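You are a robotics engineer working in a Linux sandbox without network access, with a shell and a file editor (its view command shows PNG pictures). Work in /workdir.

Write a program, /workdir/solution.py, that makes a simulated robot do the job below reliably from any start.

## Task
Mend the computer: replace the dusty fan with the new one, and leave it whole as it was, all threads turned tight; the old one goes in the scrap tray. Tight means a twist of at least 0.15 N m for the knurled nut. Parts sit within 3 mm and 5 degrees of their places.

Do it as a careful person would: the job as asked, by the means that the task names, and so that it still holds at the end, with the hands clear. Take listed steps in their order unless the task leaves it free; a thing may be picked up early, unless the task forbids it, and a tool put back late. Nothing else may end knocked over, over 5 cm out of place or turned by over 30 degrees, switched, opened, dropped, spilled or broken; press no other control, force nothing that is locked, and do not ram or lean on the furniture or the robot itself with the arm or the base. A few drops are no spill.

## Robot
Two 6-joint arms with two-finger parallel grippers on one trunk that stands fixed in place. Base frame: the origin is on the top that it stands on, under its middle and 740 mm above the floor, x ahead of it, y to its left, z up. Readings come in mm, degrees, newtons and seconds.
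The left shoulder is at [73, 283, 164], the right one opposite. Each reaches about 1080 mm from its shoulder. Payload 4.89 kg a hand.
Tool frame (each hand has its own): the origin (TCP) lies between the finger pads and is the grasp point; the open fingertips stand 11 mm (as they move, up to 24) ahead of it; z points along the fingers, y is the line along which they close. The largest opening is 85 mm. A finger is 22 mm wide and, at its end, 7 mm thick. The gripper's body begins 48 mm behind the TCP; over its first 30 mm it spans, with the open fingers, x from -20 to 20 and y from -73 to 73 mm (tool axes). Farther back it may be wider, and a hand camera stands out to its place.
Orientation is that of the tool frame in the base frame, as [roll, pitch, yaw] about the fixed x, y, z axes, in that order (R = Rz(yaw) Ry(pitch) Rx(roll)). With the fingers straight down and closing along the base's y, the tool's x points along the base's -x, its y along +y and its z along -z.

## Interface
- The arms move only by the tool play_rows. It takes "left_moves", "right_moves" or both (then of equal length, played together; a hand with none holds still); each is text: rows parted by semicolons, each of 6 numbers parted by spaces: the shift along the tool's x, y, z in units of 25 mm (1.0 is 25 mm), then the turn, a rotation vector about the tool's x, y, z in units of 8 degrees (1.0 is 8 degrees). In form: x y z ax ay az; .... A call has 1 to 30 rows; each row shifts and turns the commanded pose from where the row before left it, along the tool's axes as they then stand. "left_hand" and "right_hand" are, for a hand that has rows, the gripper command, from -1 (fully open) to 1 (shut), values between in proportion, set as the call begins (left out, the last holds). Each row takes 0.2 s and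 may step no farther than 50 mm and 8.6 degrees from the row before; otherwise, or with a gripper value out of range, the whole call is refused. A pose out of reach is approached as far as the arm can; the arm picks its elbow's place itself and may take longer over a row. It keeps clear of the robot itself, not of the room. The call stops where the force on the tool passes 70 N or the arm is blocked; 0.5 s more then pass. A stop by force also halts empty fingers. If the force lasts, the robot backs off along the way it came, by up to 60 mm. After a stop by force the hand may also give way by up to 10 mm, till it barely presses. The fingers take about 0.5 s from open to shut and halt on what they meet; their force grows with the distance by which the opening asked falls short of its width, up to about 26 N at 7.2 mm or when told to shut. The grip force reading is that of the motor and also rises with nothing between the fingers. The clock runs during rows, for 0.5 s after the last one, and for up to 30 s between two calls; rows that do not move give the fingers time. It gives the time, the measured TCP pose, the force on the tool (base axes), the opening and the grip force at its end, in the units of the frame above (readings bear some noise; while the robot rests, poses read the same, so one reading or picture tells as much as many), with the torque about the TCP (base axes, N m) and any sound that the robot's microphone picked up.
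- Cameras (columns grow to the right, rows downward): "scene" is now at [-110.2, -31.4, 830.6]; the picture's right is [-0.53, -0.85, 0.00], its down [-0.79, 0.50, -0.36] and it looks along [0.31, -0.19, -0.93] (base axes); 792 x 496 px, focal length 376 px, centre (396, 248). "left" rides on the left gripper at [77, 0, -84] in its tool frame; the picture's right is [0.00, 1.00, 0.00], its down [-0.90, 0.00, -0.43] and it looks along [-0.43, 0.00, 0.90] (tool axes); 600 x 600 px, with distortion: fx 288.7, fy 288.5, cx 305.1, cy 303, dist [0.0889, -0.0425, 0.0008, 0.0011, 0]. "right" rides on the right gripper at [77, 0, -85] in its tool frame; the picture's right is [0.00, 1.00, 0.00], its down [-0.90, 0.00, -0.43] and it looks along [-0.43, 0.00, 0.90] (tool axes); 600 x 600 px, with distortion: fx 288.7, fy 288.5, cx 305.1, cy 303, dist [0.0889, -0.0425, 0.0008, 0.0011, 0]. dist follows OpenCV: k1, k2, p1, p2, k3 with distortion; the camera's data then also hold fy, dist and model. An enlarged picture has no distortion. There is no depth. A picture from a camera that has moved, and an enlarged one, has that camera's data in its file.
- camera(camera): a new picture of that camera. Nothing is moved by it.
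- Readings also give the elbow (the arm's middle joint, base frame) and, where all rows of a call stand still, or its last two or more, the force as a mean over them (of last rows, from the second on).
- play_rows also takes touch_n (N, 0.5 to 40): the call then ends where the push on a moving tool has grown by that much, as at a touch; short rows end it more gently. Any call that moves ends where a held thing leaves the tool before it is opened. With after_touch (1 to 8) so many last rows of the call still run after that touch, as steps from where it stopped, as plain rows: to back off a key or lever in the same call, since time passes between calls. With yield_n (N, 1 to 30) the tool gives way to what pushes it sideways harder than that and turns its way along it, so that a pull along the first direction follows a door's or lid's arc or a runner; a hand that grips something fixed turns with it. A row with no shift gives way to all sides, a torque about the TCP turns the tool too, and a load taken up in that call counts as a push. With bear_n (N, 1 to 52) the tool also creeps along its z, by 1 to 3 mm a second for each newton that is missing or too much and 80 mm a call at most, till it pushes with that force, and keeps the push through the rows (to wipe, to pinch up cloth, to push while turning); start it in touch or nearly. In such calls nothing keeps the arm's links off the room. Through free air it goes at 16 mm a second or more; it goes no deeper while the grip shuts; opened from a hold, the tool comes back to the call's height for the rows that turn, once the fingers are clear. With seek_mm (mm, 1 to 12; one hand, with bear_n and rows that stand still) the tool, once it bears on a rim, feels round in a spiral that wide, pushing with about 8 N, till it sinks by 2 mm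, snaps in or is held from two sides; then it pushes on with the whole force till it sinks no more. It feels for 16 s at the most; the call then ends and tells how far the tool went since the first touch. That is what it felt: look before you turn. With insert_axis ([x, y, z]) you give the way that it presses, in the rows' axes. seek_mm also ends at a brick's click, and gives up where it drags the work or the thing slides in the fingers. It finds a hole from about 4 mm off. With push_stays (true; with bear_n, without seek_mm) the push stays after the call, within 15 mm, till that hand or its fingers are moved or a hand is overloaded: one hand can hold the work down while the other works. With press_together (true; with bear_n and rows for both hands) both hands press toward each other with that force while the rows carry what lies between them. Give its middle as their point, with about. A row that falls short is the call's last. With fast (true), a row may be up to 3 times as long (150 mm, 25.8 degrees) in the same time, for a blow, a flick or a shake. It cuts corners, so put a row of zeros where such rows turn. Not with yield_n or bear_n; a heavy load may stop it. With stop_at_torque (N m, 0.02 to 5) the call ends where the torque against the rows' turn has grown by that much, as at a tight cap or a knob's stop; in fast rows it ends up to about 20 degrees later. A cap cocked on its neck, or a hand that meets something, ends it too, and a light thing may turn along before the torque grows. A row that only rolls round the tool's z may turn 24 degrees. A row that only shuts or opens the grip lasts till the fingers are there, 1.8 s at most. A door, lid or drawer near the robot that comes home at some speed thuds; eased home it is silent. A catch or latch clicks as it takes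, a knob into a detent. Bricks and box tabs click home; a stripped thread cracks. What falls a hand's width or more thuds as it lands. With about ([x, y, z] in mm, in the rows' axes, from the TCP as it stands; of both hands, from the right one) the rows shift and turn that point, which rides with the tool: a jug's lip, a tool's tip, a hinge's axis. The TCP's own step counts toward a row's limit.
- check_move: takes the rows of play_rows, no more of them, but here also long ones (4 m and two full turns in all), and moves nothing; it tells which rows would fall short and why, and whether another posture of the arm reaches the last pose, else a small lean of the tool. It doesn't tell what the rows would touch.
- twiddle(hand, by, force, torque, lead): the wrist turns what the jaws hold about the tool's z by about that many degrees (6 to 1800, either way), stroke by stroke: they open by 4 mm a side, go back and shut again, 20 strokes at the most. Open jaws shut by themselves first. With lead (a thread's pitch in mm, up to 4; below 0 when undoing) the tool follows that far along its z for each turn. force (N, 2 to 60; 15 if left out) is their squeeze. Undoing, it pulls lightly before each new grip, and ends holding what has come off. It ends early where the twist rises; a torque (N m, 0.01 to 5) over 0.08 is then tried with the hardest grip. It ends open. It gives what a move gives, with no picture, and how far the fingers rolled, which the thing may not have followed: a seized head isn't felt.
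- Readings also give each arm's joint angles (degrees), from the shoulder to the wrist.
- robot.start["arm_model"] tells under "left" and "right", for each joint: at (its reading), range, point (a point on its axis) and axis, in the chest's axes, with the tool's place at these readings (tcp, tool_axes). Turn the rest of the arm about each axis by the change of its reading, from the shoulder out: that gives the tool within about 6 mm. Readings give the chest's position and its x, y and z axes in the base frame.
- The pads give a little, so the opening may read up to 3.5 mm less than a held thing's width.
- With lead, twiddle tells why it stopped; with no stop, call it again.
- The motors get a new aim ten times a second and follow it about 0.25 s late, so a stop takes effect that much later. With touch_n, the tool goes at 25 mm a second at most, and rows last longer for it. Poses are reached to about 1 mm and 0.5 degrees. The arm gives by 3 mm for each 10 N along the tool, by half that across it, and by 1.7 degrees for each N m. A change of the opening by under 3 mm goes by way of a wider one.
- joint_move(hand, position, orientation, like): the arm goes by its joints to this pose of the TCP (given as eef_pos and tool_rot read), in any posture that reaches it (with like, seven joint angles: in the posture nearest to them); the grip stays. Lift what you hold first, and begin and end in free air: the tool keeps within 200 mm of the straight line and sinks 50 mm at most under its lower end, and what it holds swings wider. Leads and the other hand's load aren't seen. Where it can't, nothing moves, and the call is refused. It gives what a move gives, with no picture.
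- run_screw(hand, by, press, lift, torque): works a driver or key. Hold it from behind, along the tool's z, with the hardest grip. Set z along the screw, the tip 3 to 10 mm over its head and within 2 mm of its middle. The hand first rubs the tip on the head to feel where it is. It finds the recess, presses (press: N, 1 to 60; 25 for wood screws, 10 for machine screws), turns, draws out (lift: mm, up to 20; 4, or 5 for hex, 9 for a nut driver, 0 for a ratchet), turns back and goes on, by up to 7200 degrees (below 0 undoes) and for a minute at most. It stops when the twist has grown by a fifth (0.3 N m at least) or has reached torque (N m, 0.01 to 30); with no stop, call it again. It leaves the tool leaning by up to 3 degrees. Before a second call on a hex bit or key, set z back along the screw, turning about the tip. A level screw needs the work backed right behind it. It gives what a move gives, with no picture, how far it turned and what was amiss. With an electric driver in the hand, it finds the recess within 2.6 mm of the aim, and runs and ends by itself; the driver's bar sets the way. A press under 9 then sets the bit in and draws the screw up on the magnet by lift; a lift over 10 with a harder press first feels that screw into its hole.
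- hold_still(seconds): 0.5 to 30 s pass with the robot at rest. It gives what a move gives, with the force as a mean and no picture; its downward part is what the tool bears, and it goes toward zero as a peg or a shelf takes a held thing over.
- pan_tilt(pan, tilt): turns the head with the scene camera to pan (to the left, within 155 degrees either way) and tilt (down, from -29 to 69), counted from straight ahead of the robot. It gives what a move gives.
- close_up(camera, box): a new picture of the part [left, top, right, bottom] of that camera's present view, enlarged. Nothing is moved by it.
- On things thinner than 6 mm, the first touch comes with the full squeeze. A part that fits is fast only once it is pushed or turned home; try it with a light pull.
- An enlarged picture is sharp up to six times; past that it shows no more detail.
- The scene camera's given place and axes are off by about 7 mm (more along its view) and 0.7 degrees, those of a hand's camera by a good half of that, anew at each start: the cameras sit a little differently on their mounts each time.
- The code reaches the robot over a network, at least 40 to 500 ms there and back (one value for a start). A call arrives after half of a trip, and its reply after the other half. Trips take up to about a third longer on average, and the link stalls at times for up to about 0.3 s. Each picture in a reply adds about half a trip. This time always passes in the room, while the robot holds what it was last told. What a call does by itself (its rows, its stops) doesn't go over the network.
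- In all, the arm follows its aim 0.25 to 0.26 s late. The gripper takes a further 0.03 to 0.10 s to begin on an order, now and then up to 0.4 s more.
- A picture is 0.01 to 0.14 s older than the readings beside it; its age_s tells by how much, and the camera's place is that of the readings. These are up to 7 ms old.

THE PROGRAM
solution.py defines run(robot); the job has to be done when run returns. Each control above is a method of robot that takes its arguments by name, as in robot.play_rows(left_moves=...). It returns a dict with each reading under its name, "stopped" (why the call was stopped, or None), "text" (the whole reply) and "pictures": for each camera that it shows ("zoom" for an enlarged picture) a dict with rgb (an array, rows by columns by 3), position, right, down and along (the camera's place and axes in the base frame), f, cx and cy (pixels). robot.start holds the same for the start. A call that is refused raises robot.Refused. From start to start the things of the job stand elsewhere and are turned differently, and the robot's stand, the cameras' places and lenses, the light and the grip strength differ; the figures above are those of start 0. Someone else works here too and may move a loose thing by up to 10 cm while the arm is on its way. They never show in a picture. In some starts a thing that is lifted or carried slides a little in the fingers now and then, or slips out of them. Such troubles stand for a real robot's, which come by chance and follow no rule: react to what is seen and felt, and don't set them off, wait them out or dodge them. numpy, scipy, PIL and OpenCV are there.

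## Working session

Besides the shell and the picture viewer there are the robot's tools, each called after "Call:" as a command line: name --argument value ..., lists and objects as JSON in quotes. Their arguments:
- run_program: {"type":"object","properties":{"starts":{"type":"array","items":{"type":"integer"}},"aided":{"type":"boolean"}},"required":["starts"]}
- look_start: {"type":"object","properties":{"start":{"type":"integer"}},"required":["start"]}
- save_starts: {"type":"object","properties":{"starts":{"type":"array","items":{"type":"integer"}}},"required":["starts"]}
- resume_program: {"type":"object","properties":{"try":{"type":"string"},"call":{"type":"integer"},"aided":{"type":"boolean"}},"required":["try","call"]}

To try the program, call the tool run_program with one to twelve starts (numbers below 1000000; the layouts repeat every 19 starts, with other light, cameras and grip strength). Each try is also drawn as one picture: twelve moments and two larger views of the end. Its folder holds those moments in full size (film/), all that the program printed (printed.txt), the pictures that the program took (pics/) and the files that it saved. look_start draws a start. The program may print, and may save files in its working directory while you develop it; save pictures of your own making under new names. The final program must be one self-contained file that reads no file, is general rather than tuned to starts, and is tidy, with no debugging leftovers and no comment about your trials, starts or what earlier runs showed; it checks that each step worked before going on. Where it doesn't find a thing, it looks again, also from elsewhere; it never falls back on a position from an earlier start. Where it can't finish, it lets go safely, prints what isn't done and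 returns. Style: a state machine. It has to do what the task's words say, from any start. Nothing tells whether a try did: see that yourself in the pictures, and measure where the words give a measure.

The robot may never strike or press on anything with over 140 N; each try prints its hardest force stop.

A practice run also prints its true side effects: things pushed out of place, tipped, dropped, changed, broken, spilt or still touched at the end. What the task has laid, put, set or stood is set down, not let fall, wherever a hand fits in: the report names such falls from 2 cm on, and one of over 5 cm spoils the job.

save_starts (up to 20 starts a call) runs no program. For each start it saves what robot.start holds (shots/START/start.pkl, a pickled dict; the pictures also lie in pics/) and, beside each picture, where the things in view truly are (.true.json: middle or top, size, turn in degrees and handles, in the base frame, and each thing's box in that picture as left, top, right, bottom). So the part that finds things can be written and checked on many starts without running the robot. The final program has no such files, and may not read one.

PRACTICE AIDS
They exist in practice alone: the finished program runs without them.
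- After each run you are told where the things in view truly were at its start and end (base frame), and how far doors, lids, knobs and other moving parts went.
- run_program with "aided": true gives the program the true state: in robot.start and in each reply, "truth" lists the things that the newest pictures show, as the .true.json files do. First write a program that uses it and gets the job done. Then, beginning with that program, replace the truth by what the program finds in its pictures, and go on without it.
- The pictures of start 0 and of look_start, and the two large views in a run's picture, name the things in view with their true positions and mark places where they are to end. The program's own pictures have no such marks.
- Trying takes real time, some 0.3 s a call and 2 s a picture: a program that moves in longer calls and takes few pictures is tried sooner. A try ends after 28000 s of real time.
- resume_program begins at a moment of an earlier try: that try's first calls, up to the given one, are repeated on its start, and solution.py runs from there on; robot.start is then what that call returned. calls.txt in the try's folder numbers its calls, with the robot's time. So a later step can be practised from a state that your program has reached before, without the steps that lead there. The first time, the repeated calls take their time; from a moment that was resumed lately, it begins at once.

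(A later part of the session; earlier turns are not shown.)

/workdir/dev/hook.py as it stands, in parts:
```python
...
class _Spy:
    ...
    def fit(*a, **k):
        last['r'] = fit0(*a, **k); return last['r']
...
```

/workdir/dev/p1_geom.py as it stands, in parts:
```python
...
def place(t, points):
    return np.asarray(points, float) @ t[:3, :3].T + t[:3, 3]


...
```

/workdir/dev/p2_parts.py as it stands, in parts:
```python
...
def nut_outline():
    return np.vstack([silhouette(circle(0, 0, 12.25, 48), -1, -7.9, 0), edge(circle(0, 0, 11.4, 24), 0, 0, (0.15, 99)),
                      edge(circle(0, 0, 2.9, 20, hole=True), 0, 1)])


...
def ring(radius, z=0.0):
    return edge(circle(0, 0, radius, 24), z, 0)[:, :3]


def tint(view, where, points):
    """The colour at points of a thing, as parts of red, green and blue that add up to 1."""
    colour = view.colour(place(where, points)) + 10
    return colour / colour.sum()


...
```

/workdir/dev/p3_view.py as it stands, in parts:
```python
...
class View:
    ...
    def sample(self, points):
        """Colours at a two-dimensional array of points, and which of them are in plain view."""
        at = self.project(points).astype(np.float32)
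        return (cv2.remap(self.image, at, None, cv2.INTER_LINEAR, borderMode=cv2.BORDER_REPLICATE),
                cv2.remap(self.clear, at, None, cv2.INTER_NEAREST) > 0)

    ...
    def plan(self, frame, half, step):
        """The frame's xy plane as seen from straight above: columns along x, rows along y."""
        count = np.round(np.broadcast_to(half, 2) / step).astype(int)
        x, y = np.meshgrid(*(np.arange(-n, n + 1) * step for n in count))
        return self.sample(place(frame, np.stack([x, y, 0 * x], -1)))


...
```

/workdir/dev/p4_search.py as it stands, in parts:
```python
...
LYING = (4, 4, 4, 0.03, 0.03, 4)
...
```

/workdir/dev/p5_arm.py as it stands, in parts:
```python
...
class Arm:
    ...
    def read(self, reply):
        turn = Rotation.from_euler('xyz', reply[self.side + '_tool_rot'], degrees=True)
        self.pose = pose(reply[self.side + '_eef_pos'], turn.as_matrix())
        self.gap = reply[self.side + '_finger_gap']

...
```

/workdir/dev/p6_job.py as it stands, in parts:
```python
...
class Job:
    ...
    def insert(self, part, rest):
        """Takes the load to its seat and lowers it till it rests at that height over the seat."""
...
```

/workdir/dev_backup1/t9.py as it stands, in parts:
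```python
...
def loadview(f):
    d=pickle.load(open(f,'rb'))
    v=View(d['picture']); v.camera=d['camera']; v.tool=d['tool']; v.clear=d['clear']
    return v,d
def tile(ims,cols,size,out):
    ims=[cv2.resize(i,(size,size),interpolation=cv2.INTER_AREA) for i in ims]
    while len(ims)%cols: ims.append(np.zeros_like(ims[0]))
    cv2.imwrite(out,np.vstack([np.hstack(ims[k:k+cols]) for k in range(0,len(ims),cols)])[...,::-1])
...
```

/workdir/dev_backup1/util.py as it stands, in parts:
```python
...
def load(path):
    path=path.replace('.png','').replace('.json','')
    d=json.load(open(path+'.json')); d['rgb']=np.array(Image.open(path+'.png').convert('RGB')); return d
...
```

```bash
cd /workdir/dev; cat t9.py t17.py sum.sh ed.py; ls ../runs | tail -30; ls ../runs/025_start*/*.pkl | wc -l; ls ../runs/025_start*/*nut.pkl
```

```text
import sys,pickle,glob
sys.path.insert(0,'/workdir/dev')
from vis import *
import vis
def loadview(f):
    d=pickle.load(open(f,'rb'))
    v=View(d['picture']); v.camera=d['camera']; v.tool=d['tool']; v.clear=d['clear']
    return v,d
def tile(ims,cols,size,out):
    ims=[cv2.resize(i,(size,size),interpolation=cv2.INTER_AREA) for i in ims]
    while len(ims)%cols: ims.append(np.zeros_like(ims[0]))
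    cv2.imwrite(out,np.vstack([np.hstack(ims[k:k+cols]) for k in range(0,len(ims),cols)])[...,::-1])
if __name__=='__main__':
    ims=[]
    for f in ['runs/021_start12/view_109_scrap_tray.pkl','runs/021_start12/view_138_scrap_tray.pkl']:
        v,d=loadview(f); t=d['truth']['scrap tray']
        ims.append(draw(v,tray_outline(),level(*t['centre'][:2],26,t['yaw'])))
    v,d=loadview('runs/021_start12/view_311_nut.pkl')
    im=draw(v,nut_outline(),d['where'],scale=4); u=(v.project(d['where'][:3,3])*4).astype(int)
    ims.append(im[u[1]-300:u[1]+300,u[0]-300:u[0]+300])
    tile(ims,3,620,'/tmp/m.png')
import sys,time; sys.path.insert(0,'/workdir/dev')
from t9 import *
import vis
np.set_printoptions(suppress=True,precision=1,linewidth=200)
def o1(): return nut_outline()
def o2(): return np.vstack([silhouette(circle(0, 0, 12.25, 48), -1, -7.9, 0), edge(circle(0, 0, 11.4, 24), 0, 0, (0.15, 99)), edge(circle(0, 0, 2.9, 20, hole=True), 0, 1)])
def o3(): return np.vstack([edge(circle(0, 0, 11.6, 40), 0, 0), edge(circle(0, 0, 2.9, 20, hole=True), 0, 1)])
for run in ('101','102'):
  fs=sorted(glob.glob('runs/022_start%s/fallen*nut.pkl'%run))
  V=[loadview(f) for f in fs]; t=V[0][1]['truth']['knurled nut']; w0=level(*t['centre'][:2],t['centre'][2]+7)
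  for o in (o1,o2,o3):
    nut=Thing('nut', o(), looks_like_nut, (25, 25, 14), 0)
    print(run,o.__name__,[ [('%.2f'%a,round(apart(b,w0))) for a,b in sweep(v,nut.outline,w0@level(15,-10,3),60,0,1.2,2)] for v,d in V])
    for k in range(0,len(V)-2,2):
        views=[v for v,d in V[k:k+3]]; t0=time.time()
        w=detect_fallen(views,nut,w0@level(15,-10,0),60,14+np.arange(0,70,14))
        print('    ',None if w is None else (difference(w0,w)[:5],'%.2f'%fit(views,nut.outline,w,FALLEN)[1]),'%.0fs'%(time.time()-t0))
#!/bin/sh
# states only where something happened
for r in "$@"; do echo "#### $r"; grep -E "^==|^Trying|^While|^Not done|seek_mm|left the tool|sound|heard|Error|^MOVED|^SLIP|^DROP|^FALLEN${X:+|$X}" $r/printed.txt | sed "s/{'camera': 'left', 'box'://; s/stopped in row/STOP/; s/^ *//" | cut -c1-${W:-130} | awk '/^==/{st=$2; next}{print st": " $0}' | grep -v "slipped\|SLIP" | uniq | head -${N:-40}; done
def sub(path, old, new):
    path='/workdir/dev/'+path
    s=open(path).read()
    assert s.count(old)==1, (path, s.count(old), old)
    open(path,'w').write(s.replace(old,new))
020_start8
021_start11
021_start12
021_start13
021_start14
021_start15
021_start18
022_start100
022_start101
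022_start102
022_start103
023_start104
023_start105
023_start106
023_start107
023_start108
023_start109
023_start110
023_start111
023_start112
023_start113
023_start114
023_start115
024_start17
025_start100
025_start101
025_start102
025_start103
025_start112
025_start117
240
../runs/025_start100/fallen_0880_nut.pkl
../runs/025_start100/fallen_0881_nut.pkl
../runs/025_start100/fallen_0882_nut.pkl
../runs/025_start100/fallen_1140_nut.pkl
../runs/025_start100/fallen_1141_nut.pkl
../runs/025_start100/fallen_1142_nut.pkl
../runs/025_start100/fallen_1280_nut.pkl
../runs/025_start100/fallen_1281_nut.pkl
../runs/025_start100/fallen_1282_nut.pkl
../runs/025_start100/view_119_nut.pkl
../runs/025_start100/view_443_nut.pkl
../runs/025_start101/fallen_1080_nut.pkl
../runs/025_start101/fallen_1081_nut.pkl
../runs/025_start101/fallen_1082_nut.pkl
../runs/025_start101/fallen_1360_nut.pkl
../runs/025_start101/fallen_1361_nut.pkl
../runs/025_start101/fallen_1362_nut.pkl
../runs/025_start101/fallen_1530_nut.pkl
../runs/025_start101/fallen_1531_nut.pkl
../runs/025_start101/fallen_1532_nut.pkl
../runs/025_start101/fallen_1850_nut.pkl
../runs/025_start101/fallen_1851_nut.pkl
../runs/025_start101/fallen_1852_nut.pkl
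../runs/025_start101/fallen_2070_nut.pkl
../runs/025_start101/fallen_2071_nut.pkl
../runs/025_start101/fallen_2072_nut.pkl
../runs/025_start101/fallen_2270_nut.pkl
../runs/025_start101/fallen_2271_nut.pkl
../runs/025_start101/fallen_2272_nut.pkl
../runs/025_start101/fallen_2480_nut.pkl
../runs/025_start101/fallen_2481_nut.pkl
../runs/025_start101/fallen_2482_nut.pkl
../runs/025_start101/view_144_nut.pkl
../runs/025_start102/fallen_0910_nut.pkl
../runs/025_start102/fallen_0911_nut.pkl
../runs/025_start102/fallen_0912_nut.pkl
../runs/025_start102/fallen_1150_nut.pkl
../runs/025_start102/fallen_1151_nut.pkl
../runs/025_start102/fallen_1152_nut.pkl
../runs/025_start102/fallen_1290_nut.pkl
../runs/025_start102/fallen_1291_nut.pkl
../runs/025_start102/fallen_1292_nut.pkl
../runs/025_start102/view_120_nut.pkl
../runs/025_start112/fallen_3570_nut.pkl
../runs/025_start112/fallen_3571_nut.pkl
../runs/025_start112/fallen_3572_nut.pkl
../runs/025_start112/fallen_3900_nut.pkl
../runs/025_start112/fallen_3901_nut.pkl
../runs/025_start112/fallen_3902_nut.pkl
../runs/025_start112/fallen_4290_nut.pkl
../runs/025_start112/fallen_4291_nut.pkl
../runs/025_start112/fallen_4292_nut.pkl
../runs/025_start112/fallen_4490_nut.pkl
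../runs/025_start112/fallen_4491_nut.pkl
../runs/025_start112/fallen_4492_nut.pkl
../runs/025_start112/fallen_4800_nut.pkl
../runs/025_start112/fallen_4801_nut.pkl
../runs/025_start112/fallen_4802_nut.pkl
../runs/025_start112/fallen_5010_nut.pkl
../runs/025_start112/fallen_5011_nut.pkl
../runs/025_start112/fallen_5012_nut.pkl
../runs/025_start112/fallen_5220_nut.pkl
../runs/025_start112/fallen_5221_nut.pkl
../runs/025_start112/fallen_5222_nut.pkl
../runs/025_start112/view_375_nut.pkl
../runs/025_start112/view_390_nut.pkl
../runs/025_start112/view_392_nut.pkl
../runs/025_start112/view_396_nut.pkl
../runs/025_start112/view_402_nut.pkl
../runs/025_start112/view_406_nut.pkl
../runs/025_start112/view_408_nut.pkl
../runs/025_start112/view_410_nut.pkl
../runs/025_start112/view_417_nut.pkl
../runs/025_start112/view_429_nut.pkl
../runs/025_start112/view_431_nut.pkl
../runs/025_start112/view_449_nut.pkl
../runs/025_start112/view_451_nut.pkl
../runs/025_start112/view_457_nut.pkl
../runs/025_start112/view_461_nut.pkl
../runs/025_start112/view_463_nut.pkl
../runs/025_start112/view_467_nut.pkl
../runs/025_start112/view_482_nut.pkl
../runs/025_start112/view_488_nut.pkl
../runs/025_start112/view_509_nut.pkl
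../runs/025_start112/view_522_nut.pkl
../runs/025_start112/view_524_nut.pkl
../runs/025_start117/fallen_3860_nut.pkl
../runs/025_start117/fallen_3861_nut.pkl
../runs/025_start117/fallen_3862_nut.pkl
../runs/025_start117/fallen_4240_nut.pkl
../runs/025_start117/fallen_4241_nut.pkl
../runs/025_start117/fallen_4242_nut.pkl
../runs/025_start117/fallen_4620_nut.pkl
../runs/025_start117/fallen_4621_nut.pkl
../runs/025_start117/fallen_4622_nut.pkl
../runs/025_start117/view_392_nut.pkl
../runs/025_start117/view_394_nut.pkl
../runs/025_start117/view_398_nut.pkl
../runs/025_start117/view_404_nut.pkl
../runs/025_start117/view_432_nut.pkl
../runs/025_start117/view_436_nut.pkl
../runs/025_start117/view_440_nut.pkl
../runs/025_start117/view_442_nut.pkl
../runs/025_start117/view_470_nut.pkl
../runs/025_start117/view_476_nut.pkl
../runs/025_start117/view_480_nut.pkl
```

```bash
cd /workdir; cat dev/vis.py; cat > dev/t18.py <<'E'
import sys; sys.path.insert(0,'/workdir/dev')
from t9 import *
np.set_printoptions(suppress=True,precision=1,linewidth=200)
ims=[]
for f in sorted(glob.glob('runs/025_start*/view_*nut.pkl')):
    v,d=loadview(f); w=d['where']; t=d['truth'].get('knurled nut')
    w2,share,n=fit([v],nut_outline(),w,LYING,(0.8,))
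    rgb,clear=v.sample(place(w,np.r_[ring(5.5),ring(9)])[None])
    dk,lt=np.percentile(rgb[clear].mean(1),(15,85))
    print(f[5:],w[:3,3],'true',t['centre'],'share %.2f n %d'%(share,n),'dark %.0f light %.0f'%(dk,lt),'tint %.2f'%np.ptp(tint(v,w,ring(8))))
    ims.append(np.clip(v.plan(w,25,0.2)[0],0,255).astype(np.uint8))
tile(ims,10,160,'/tmp/m.png')
E
python3 dev/t18.py
```

```text
import os
DEBUG=False
_d=os.path.dirname(__file__)
for _f in ('p1_geom','p2_parts','p3_view','p4_search'):
    if os.path.exists(f'{_d}/{_f}.py'): exec(compile(open(f'{_d}/{_f}.py').read(),f'{_d}/{_f}.py','exec'))
def draw(view,outline,where,reach=0.8,scale=1):
    im=cv2.resize(view.picture['rgb'],None,fx=scale,fy=scale,interpolation=cv2.INTER_CUBIC)
    cl=cv2.resize(view.clear,None,fx=scale,fy=scale,interpolation=cv2.INTER_NEAREST)==0
    im[cl]=(im[cl]*0.6+np.array([60,0,60])).astype(np.uint8)
    m=Matches(view,outline,where,reach)
    for u in view.project(place(where,showing(outline,where,view)[:,:3])): cv2.circle(im,tuple(((u+.5)*scale-.5).round().astype(int).tolist()),1,(255,0,0),-1)
    if len(m.points):
        ok=np.abs(m.misses(where))<max(0.45,0.7*m.pixel)
        for u in view.project(place(where,m.points[ok,:3])): cv2.circle(im,tuple(((u+.5)*scale-.5).round().astype(int).tolist()),1,(0,255,0),-1)
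    return im
def desc(T): return '%s yaw %.2f tilt %.2f'%(T[:3,3].round(2),yaw_of(T),tilt_of(T))
025_start100/view_119_nut.pkl [212.7 111.4  35.9] true [194.0, 95.0, 28.0] share 0.60 n 73 dark 23 light 167 tint 0.18
025_start100/view_443_nut.pkl [117.6 100.3  86.4] true [118.0, 100.0, 79.0] share 1.00 n 60 dark 11 light 29 tint 0.02
025_start101/view_144_nut.pkl [194.9  49.8  72.7] true [195.0, 50.0, 65.0] share 0.99 n 78 dark 7 light 22 tint 0.08
025_start102/view_120_nut.pkl [264.2  90.5  40.2] true [246.0, 93.0, 28.0] share 0.58 n 76 dark 7 light 191 tint 0.01
025_start112/view_375_nut.pkl [193.3   0.9  86.3] true [194.0, 1.0, 78.0] share 1.00 n 60 dark 24 light 52 tint 0.02
025_start112/view_390_nut.pkl [249.6   1.3  54.9] true [251.0, 6.0, 28.0] share 0.36 n 77 dark 39 light 133 tint 0.02
025_start112/view_392_nut.pkl [247.3   4.8  27.7] true [251.0, 6.0, 28.0] share 0.71 n 77 dark 9 light 27 tint 0.02
025_start112/view_396_nut.pkl [243.5   3.4  18.3] true [251.0, 6.0, 28.0] share 0.74 n 77 dark 7 light 31 tint 0.02
025_start112/view_402_nut.pkl [508.6 300.   16.5] true [251.0, 6.0, 28.0] share 0.55 n 78 dark 29 light 128 tint 0.19
025_start112/view_406_nut.pkl [185.2  59.2  21.1] true [251.0, 6.0, 28.0] share 0.65 n 77 dark 96 light 148 tint 0.07
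025_start112/view_408_nut.pkl [279.4  -8.8  20.1] true [251.0, 6.0, 28.0] share 0.53 n 77 dark 119 light 188 tint 0.02
025_start112/view_410_nut.pkl [251.9   4.6  27.1] true [251.0, 6.0, 28.0] share 0.62 n 77 dark 28 light 61 tint 0.02
025_start112/view_417_nut.pkl [255.7   6.3  29. ] true [251.0, 6.0, 28.0] share 0.87 n 77 dark 10 light 32 tint 0.01
025_start112/view_429_nut.pkl [251.3   5.1  39. ] true [251.0, 6.0, 28.0] share 0.60 n 77 dark 31 light 38 tint 0.01
025_start112/view_431_nut.pkl [275.2 -10.2  40. ] true [251.0, 6.0, 28.0] share 0.52 n 75 dark 75 light 244 tint 0.02
025_start112/view_449_nut.pkl [199.4  49.4  80.3] true [251.0, 6.0, 28.0] share 0.63 n 79 dark 9 light 177 tint 0.13
025_start112/view_451_nut.pkl [250.4   6.5  32.4] true [251.0, 6.0, 28.0] share 0.57 n 75 dark 26 light 35 tint 0.01
025_start112/view_457_nut.pkl [520.  302.2  21.1] true [251.0, 6.0, 28.0] share 0.72 n 78 dark 45 light 140 tint 0.27
025_start112/view_461_nut.pkl [244.9  35.5  21.2] true [251.0, 6.0, 28.0] share 0.53 n 77 dark 40 light 63 tint 0.19
025_start112/view_463_nut.pkl [519.6 292.8  22.5] true [251.0, 6.0, 28.0] share 0.64 n 77 dark 47 light 140 tint 0.23
025_start112/view_467_nut.pkl [515.1 242.9  18.1] true [251.0, 6.0, 28.0] share 0.48 n 79 dark 55 light 157 tint 0.04
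025_start112/view_482_nut.pkl [644.6 186.5  20.9] true [251.0, 6.0, 28.0] share 0.50 n 78 dark 74 light 112 tint 0.02
025_start112/view_488_nut.pkl [517.9 300.9  22.4] true [251.0, 6.0, 28.0] share 0.57 n 77 dark 44 light 169 tint 0.24
025_start112/view_509_nut.pkl [510.6 306.6  25.6] true [251.0, 6.0, 28.0] share 0.58 n 76 dark 45 light 175 tint 0.23
025_start112/view_522_nut.pkl [497.1 315.   40.7] true [251.0, 6.0, 28.0] share 0.57 n 68 dark 53 light 189 tint 0.15
025_start112/view_524_nut.pkl [569.3 346.   17.3] true [251.0, 6.0, 28.0] share 0.56 n 68 dark 139 light 216 tint 0.01
025_start117/view_392_nut.pkl [319.3   7.9  18.2] true [308.0, 11.0, 23.0] share 0.64 n 78 dark 20 light 41 tint 0.11
025_start117/view_394_nut.pkl [166.2  98.8   8.8] true [308.0, 11.0, 23.0] share 0.50 n 76 dark 46 light 126 tint 0.01
025_start117/view_398_nut.pkl [264.7  33.4  20.6] true [308.0, 11.0, 23.0] share 0.60 n 77 dark 35 light 58 tint 0.19
025_start117/view_404_nut.pkl [311.2   7.8  21. ] true [308.0, 11.0, 23.0] share 0.59 n 78 dark 9 light 32 tint 0.06
025_start117/view_432_nut.pkl [311.4  11.2  19.4] true [308.0, 11.0, 23.0] share 0.72 n 76 dark 8 light 29 tint 0.05
025_start117/view_436_nut.pkl [314.7   4.   18.3] true [308.0, 11.0, 23.0] share 0.60 n 77 dark 18 light 38 tint 0.12
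025_start117/view_440_nut.pkl [305.2  13.9  14.5] true [308.0, 11.0, 23.0] share 0.49 n 76 dark 4 light 29 tint 0.13
025_start117/view_442_nut.pkl [312.7   7.5  19.2] true [308.0, 11.0, 23.0] share 0.58 n 78 dark 11 light 37 tint 0.04
025_start117/view_470_nut.pkl [304.6  14.2  16.5] true [308.0, 11.0, 23.0] share 0.55 n 76 dark 7 light 38 tint 0.11
025_start117/view_476_nut.pkl [519.5 295.5  22.3] true [308.0, 11.0, 23.0] share 0.67 n 78 dark 42 light 100 tint 0.17
025_start117/view_480_nut.pkl [319.8  13.4  18.6] true [308.0, 11.0, 23.0] share 0.63 n 78 dark 16 light 33 tint 0.12
```

View /tmp/m.png

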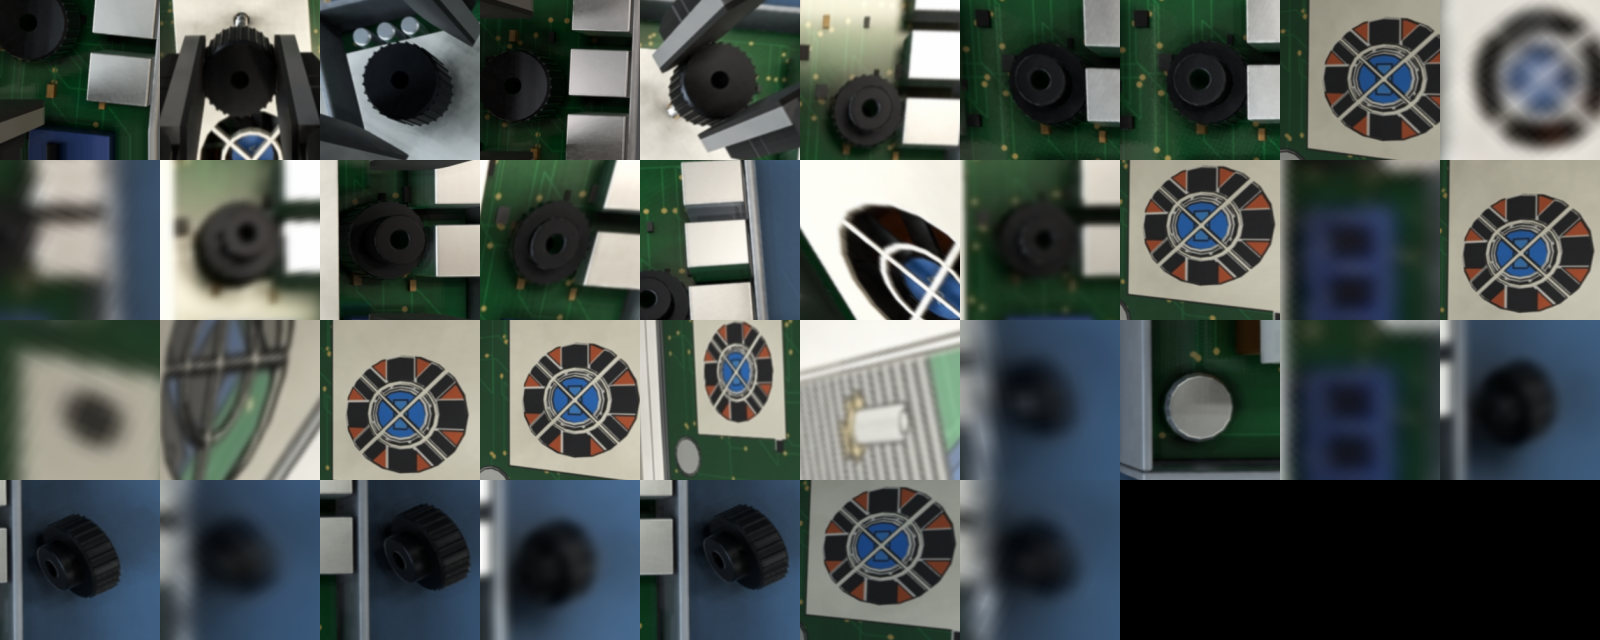

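```bash
cd /workdir; ls shots | head -30; python3 - <<'E'
import json,glob,numpy as np
for s in range(19):
    fs=glob.glob('shots/%d/pics/*.true.json'%s); T={}
    for f in fs:
        d=json.load(open(f))
        d=d if isinstance(d,list) else d.get('things',d)
        for t in d:
            if 'centre' in t: T[t['name']]=t
    if s==0:
        for k,t in T.items(): print(k,t['centre'],t.get('size'),t.get('yaw'))
    c=np.array(T['class computer']['centre']) if 'class computer' in T else None
    if c is not None: print(s,c[:2],{k[:10]:(np.array(t['centre'])-c)[:2].round().astype(int).tolist() for k,t in T.items() if np.hypot(*(np.array(t['centre'])-c)[:2])>90})
E
```

```text
0
1
10
11
12
13
14
15
16
17
18
2
3
4
5
6
7
8
9
fan [217.0, -42.0, 18.0] [50.0, 50.0, 15.0] -42.0
air duct [146.0, 132.0, 46.0] [113.0, 57.0, 14.0] -90.0
knurled nut [146.0, 100.0, 60.0] [25.0, 25.0, 14.0] -90.0
dusty fan [146.0, 160.0, 43.0] [50.0, 50.0, 15.0] -90.0
computer leaflet [506.0, 515.0, 133.0] [420.0, 193.0, 265.0] -90.0
vice jaw [740.0, 199.0, 130.0] None None
vice screw bar [740.0, 125.0, 106.0] None None
red patch lead [270.0, 530.0, 2.0] None None
yellow patch lead [270.0, 594.0, 2.0] None None
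class computer [164.0, 130.0, 37.0] [180.0, 150.0, 54.0] -90.0
repair board [199.0, 70.0, 5.0] [420.0, 240.0, 10.0] -90.0
0 [164. 130.] {'fan': [53, -172], 'computer l': [342, 385], 'vice jaw': [576, 69], 'vice screw': [576, -5], 'red patch ': [106, 400], 'yellow pat': [106, 464]}
10 [214. 130.] {'fan': [59, -144], 'computer l': [335, 393], 'vice screw': [576, -5], 'red patch ': [106, 400], 'vice jaw': [576, 69], 'yellow pat': [106, 464]}
15 [214.  30.] {'fan': [-16, -215], 'vice jaw': [576, 69], 'vice screw': [576, -5], 'computer l': [340, 394]}
```

View /workdir/start0/pics/000_scene.png

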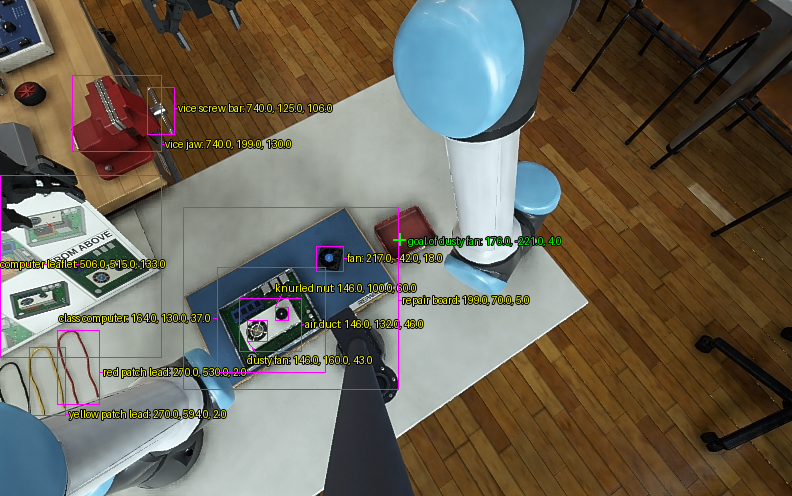

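```bash
cd /workdir; python3 - <<'E'
import re,glob,numpy as np
seen={}
for f in sorted(glob.glob('runs/*/printed.txt')):
    s=int(f.split('start')[1].split('/')[0]); txt=open(f).read()
    def first(n):
        m=re.search(r'see %s ok: \[([^\]]*)\] yaw (\S+)'%n,txt)
        return (np.array(m.group(1).split(),float),float(m.group(2))) if m else None
    c,t,n=first('computer'),first('scrap tray'),first('new fan')
    if c and t and n: seen[s%19]=(c[0][:2].round(),c[1],(t[0]-c[0])[:2].round(),(n[0]-c[0])[:2].round())
for k in sorted(seen): print(k,*seen[k])
E
grep -h "^SLIP" runs/02[0-4]*/printed.txt runs/01*/printed.txt | head -20
python3 - <<'E'
import re,glob,collections,numpy as np
S=collections.defaultdict(list)
for f in sorted(glob.glob('/workdir/runs/02[3-5]*/printed.txt')):
    for l in open(f):
        m=re.match(r'\s+see (.*) ok: \[([^\]]*)\].*share (\S+) n (\d+)(.*)\| true \[([^\]]*)\]',l)
        if m:
            p=np.array(m.group(2).split(),float); t=np.array(m.group(6).split(','),float)
            if m.group(1)=='computer': good=np.hypot(*(p-t)[:2])<30
            else: good=np.hypot(*(p-t)[:2])<10
            S[m.group(1),good,f.split('/')[3][:3]].append(float(m.group(3)))
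for k in sorted(S): print(k,len(S[k]),np.percentile(S[k],(0,2,10,50,100)).round(2))
E
```

```text
0 [139. 130.] -90.5 [  26. -347.] [  70. -173.]
1 [198.  93.] -90.8 [ -30. -365.] [   7. -147.]
2 [190. 126.] -90.4 [  15. -363.] [ -39. -223.]
3 [203.  29.] -90.0 [ -12. -365.] [ -42. -218.]
5 [146. 133.] -90.4 [   3. -353.] [  74. -229.]
6 [186.  76.] -90.4 [  -7. -373.] [ -25. -149.]
7 [180. 126.] -90.4 [  -4. -360.] [  44. -161.]
8 [198. 129.] -89.9 [  -2. -351.] [  51. -242.]
9 [259. 120.] -91.0 [  15. -362.] [  -1. -208.]
10 [206. 131.] -90.2 [ -36. -370.] [  79. -148.]
11 [193. 144.] -90.4 [ -45. -363.] [  84. -212.]
12 [199. 131.] -90.7 [ -33. -372.] [ -48. -238.]
13 [138. 156.] -89.2 [  -7. -361.] [ -29. -207.]
14 [193. 136.] -89.9 [ -17. -364.] [ -57. -156.]
15 [202.  31.] -90.6 [  19. -364.] [   1. -217.]
16 [198. 131.] -90.1 [  -4. -363.] [ -40. -140.]
17 [185.  21.] -90.1 [ -31. -360.] [-124. -178.]
18 [186. 132.] -90.2 [  -6. -363.] [ -19. -229.]
SLIP duct top at [112.5 253.3  -6.4] held 9.8 s {}
SLIP dusty fan top at [223.9 -24.4  -2.3] held 8.8 s {}
SLIP nut top at [  8.9 166.8  -2.4] held 4.4 s {}
('computer', np.False_, '023') 1 [0.74 0.74 0.74 0.74 0.74]
('computer', np.False_, '025') 1 [0.75 0.75 0.75 0.75 0.75]
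('computer', np.True_, '023') 500 [0.8  0.84 0.87 0.94 1.  ]
('computer', np.True_, '025') 164 [0.81 0.86 0.89 0.95 0.99]
('duct', np.True_, '023') 125 [0.74 0.83 0.89 0.95 1.  ]
('duct', np.True_, '025') 83 [0.78 0.83 0.87 0.95 1.  ]
('dusty fan', np.False_, '025') 18 [0.56 0.56 0.56 0.58 0.64]
('dusty fan', np.True_, '023') 67 [0.88 0.93 0.96 0.98 1.  ]
('dusty fan', np.True_, '025') 37 [0.56 0.56 0.74 0.98 1.  ]
('new fan', np.False_, '023') 5 [0.69 0.69 0.71 0.75 0.89]
('new fan', np.False_, '025') 4 [0.71 0.71 0.73 0.78 0.82]
('new fan', np.True_, '023') 80 [0.69 0.72 0.85 0.95 1.  ]
('new fan', np.True_, '025') 44 [0.78 0.78 0.82 0.96 1.  ]
('nut', np.False_, '025') 14 [0.55 0.55 0.57 0.66 0.77]
('nut', np.True_, '023') 335 [0.79 0.88 0.93 0.99 1.  ]
('nut', np.True_, '025') 145 [0.64 0.69 0.84 0.99 1.  ]
('scrap tray', np.False_, '023') 1 [0.58 0.58 0.58 0.58 0.58]
('scrap tray', np.True_, '023') 51 [0.61 0.64 0.72 0.82 1.  ]
('scrap tray', np.True_, '025') 24 [0.71 0.73 0.78 0.86 1.  ]
```

```bash
cd /workdir; grep -n "sticks" runs/025_start*/printed.txt | head; n=$(grep -n "dusty fan sticks" runs/025_start117/printed.txt | head -1 | cut -d: -f1); sed -n "$((n-26)),$((n+1))p" runs/025_start117/printed.txt | cut -c1-260
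```

```text
runs/025_start101/printed.txt:169:Trying to put the nut aside: the nut sticks.
runs/025_start101/printed.txt:236:Trying to put the nut aside: the nut sticks.
runs/025_start101/printed.txt:265:Trying to put the nut aside: the nut sticks.
runs/025_start101/printed.txt:293:Trying to put the nut aside: the nut sticks.
runs/025_start101/printed.txt:320:Trying to put the nut aside: the nut sticks.
runs/025_start117/printed.txt:285:Trying to put the dusty fan in the scrap tray: the dusty fan sticks.
      #187 close_up {'camera': 'left', 'box': [132, 61, 474, 403]}
      #188 t=335 rows3  -> [214.9, -97.0, 154.4] [179.9, -0.1, -179.7] F[-0.3, -0.6, 0.5] Tz0.01 gap 85.3 j6 59 
      #189 close_up {'camera': 'left', 'box': [132, 61, 474, 403]}
      #190 t=337 rows3  -> [214.9, -97.0, 154.5] [179.9, -0.1, -179.7] F[0.0, 0.0, 0.4] Tz-0.01 gap 85.3 j6 59 
      #191 close_up {'camera': 'left', 'box': [133, 61, 474, 403]}
    see dusty fan ok: [ 187.7 -122.7   21.6] yaw 38.7 tilt 7.6 share 0.78 n 480 | true [187.0, -123.0, 18.0] -141.0 tilt 0
FALLEN dusty fan [ 187.7 -122.7   21.6] yaw 38.7 tilt 7.6 | true ([187.0, -123.0, 18.0], -141.0, 0) [155.8  -6.2 -35.1] 17s
      #192 t=355 rows5  -> [187.5, -122.9, 83.7] [179.8, -0.1, -179.7] F[-0.3, 0.2, 0.8] Tz-0.02 gap 85.3 j6 63 
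      #193 close_up {'camera': 'left', 'box': [141, 151, 445, 455]}
    see dusty fan ok: [ 189.  -123.    19.9] yaw 37.1 tilt 7.6 share 0.61 n 180 | true [187.0, -123.0, 18.0] -141.0 tilt 0
      #194 t=358 rows7 {'left_hand': -0.5529411764705883} -> [187.4, -120.3, 84.3] [-172.4, 0.1, -142.8] F[0.1, 0.3, 0.5] Tz0.01 gap 66.1 j6 100 
      #195 t=360 rows9 {'touch_n': 6} -> [187.9, -119.8, 42.4] [-172.5, 0.1, -142.9] F[0.3, 0.3, 0.5] Tz-0.03 gap 66.1 j6 100 
      #196 close_up {'camera': 'left', 'box': [182, 227, 423, 469]}
    see dusty fan NO: [ 189.8 -122.2   20.5] yaw 35.3 tilt 7.6 share 0.54 n 180 | true [187.0, -123.0, 18.0] -141.0 tilt 0
    see dusty fan ok: [ 188.4 -122.    22.5] yaw 35.1 tilt 7.6 share 0.56 n 180 | true [187.0, -123.0, 18.0] -141.0 tilt 0
      #197 t=362 rows2  -> [186.6, -120.0, 44.7] [-172.8, 0.5, -144.7] F[-0.5, -0.4, -0.6] Tz-0.01 gap 66.1 j6 99 
      #198 t=364 rows7 {'touch_n': 6} -> [187.3, -121.1, 32.0] [-172.9, 0.4, -144.7] F[-0.8, -0.8, 0.8] Tz-0.01 gap 66.1 j6 99 
      #199 close_up {'camera': 'left', 'box': [170, 234, 436, 500]}
    see dusty fan ok: [ 188.9 -122.1   21.9] yaw 34.5 tilt 7.6 share 0.56 n 180 | true [187.0, -123.0, 17.0] -141.0 tilt 0
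      #200 t=365 rows2  -> [187.7, -121.6, 31.7] [-173.1, 0.3, -145.1] F[-2.8, -0.1, 2.2] Tz0.13 gap 66.7 j6 98 
      #201 t=366 rows2  -> [187.2, -121.1, 31.9] [-172.5, 0.3, -145.4] F[-1.7, -0.6, 5.3] Tz0.10 gap 66.7 j6 98 
      #202 t=367 rows2  -> [187.4, -121.4, 31.8] [-172.5, 0.3, -145.3] F[-2.8, -1.1, 5.9] Tz0.09 gap 66.7 j6 98 
      #203 t=368 rows2  -> [188.0, -121.5, 31.7] [-172.6, 0.1, -145.2] F[-5.6, -2.8, 8.0] Tz0.17 gap 67.2 j6 98 
      #204 t=369 rows3 {'left_hand': 1.0} -> [188.1, -120.3, 33.9] [-173.0, 0.1, -145.3] F[-3.0, 6.3, 13.8] Tz-0.07 gap 51.9 j6 98 
      #205 t=371 rows5 {'touch_n': 12} -> [189.0, -120.8, 41.9] [-172.2, 0.2, -145.2] F[0.3, -0.6, -0.3] Tz0.02 gap 51.9 j6 98 
      #206 t=372 rows3 {'left_hand': -0.5529411764705883} -> [189.0, -120.8, 41.9] [-172.2, 0.2, -145.2] F[-0.3, 0.4, 0.2] Tz0.00 gap 66.3 j6 98 
Trying to put the dusty fan in the scrap tray: the dusty fan sticks.
      #207 t=374 rows3 {'left_hand': -0.8423529411764705} -> [189.0, -120.9, 41.9] [-172.2, 0.2, -145.2] F[0.6, -0.5, 0.1] Tz0.04 gap 78.3 j6 98 
```

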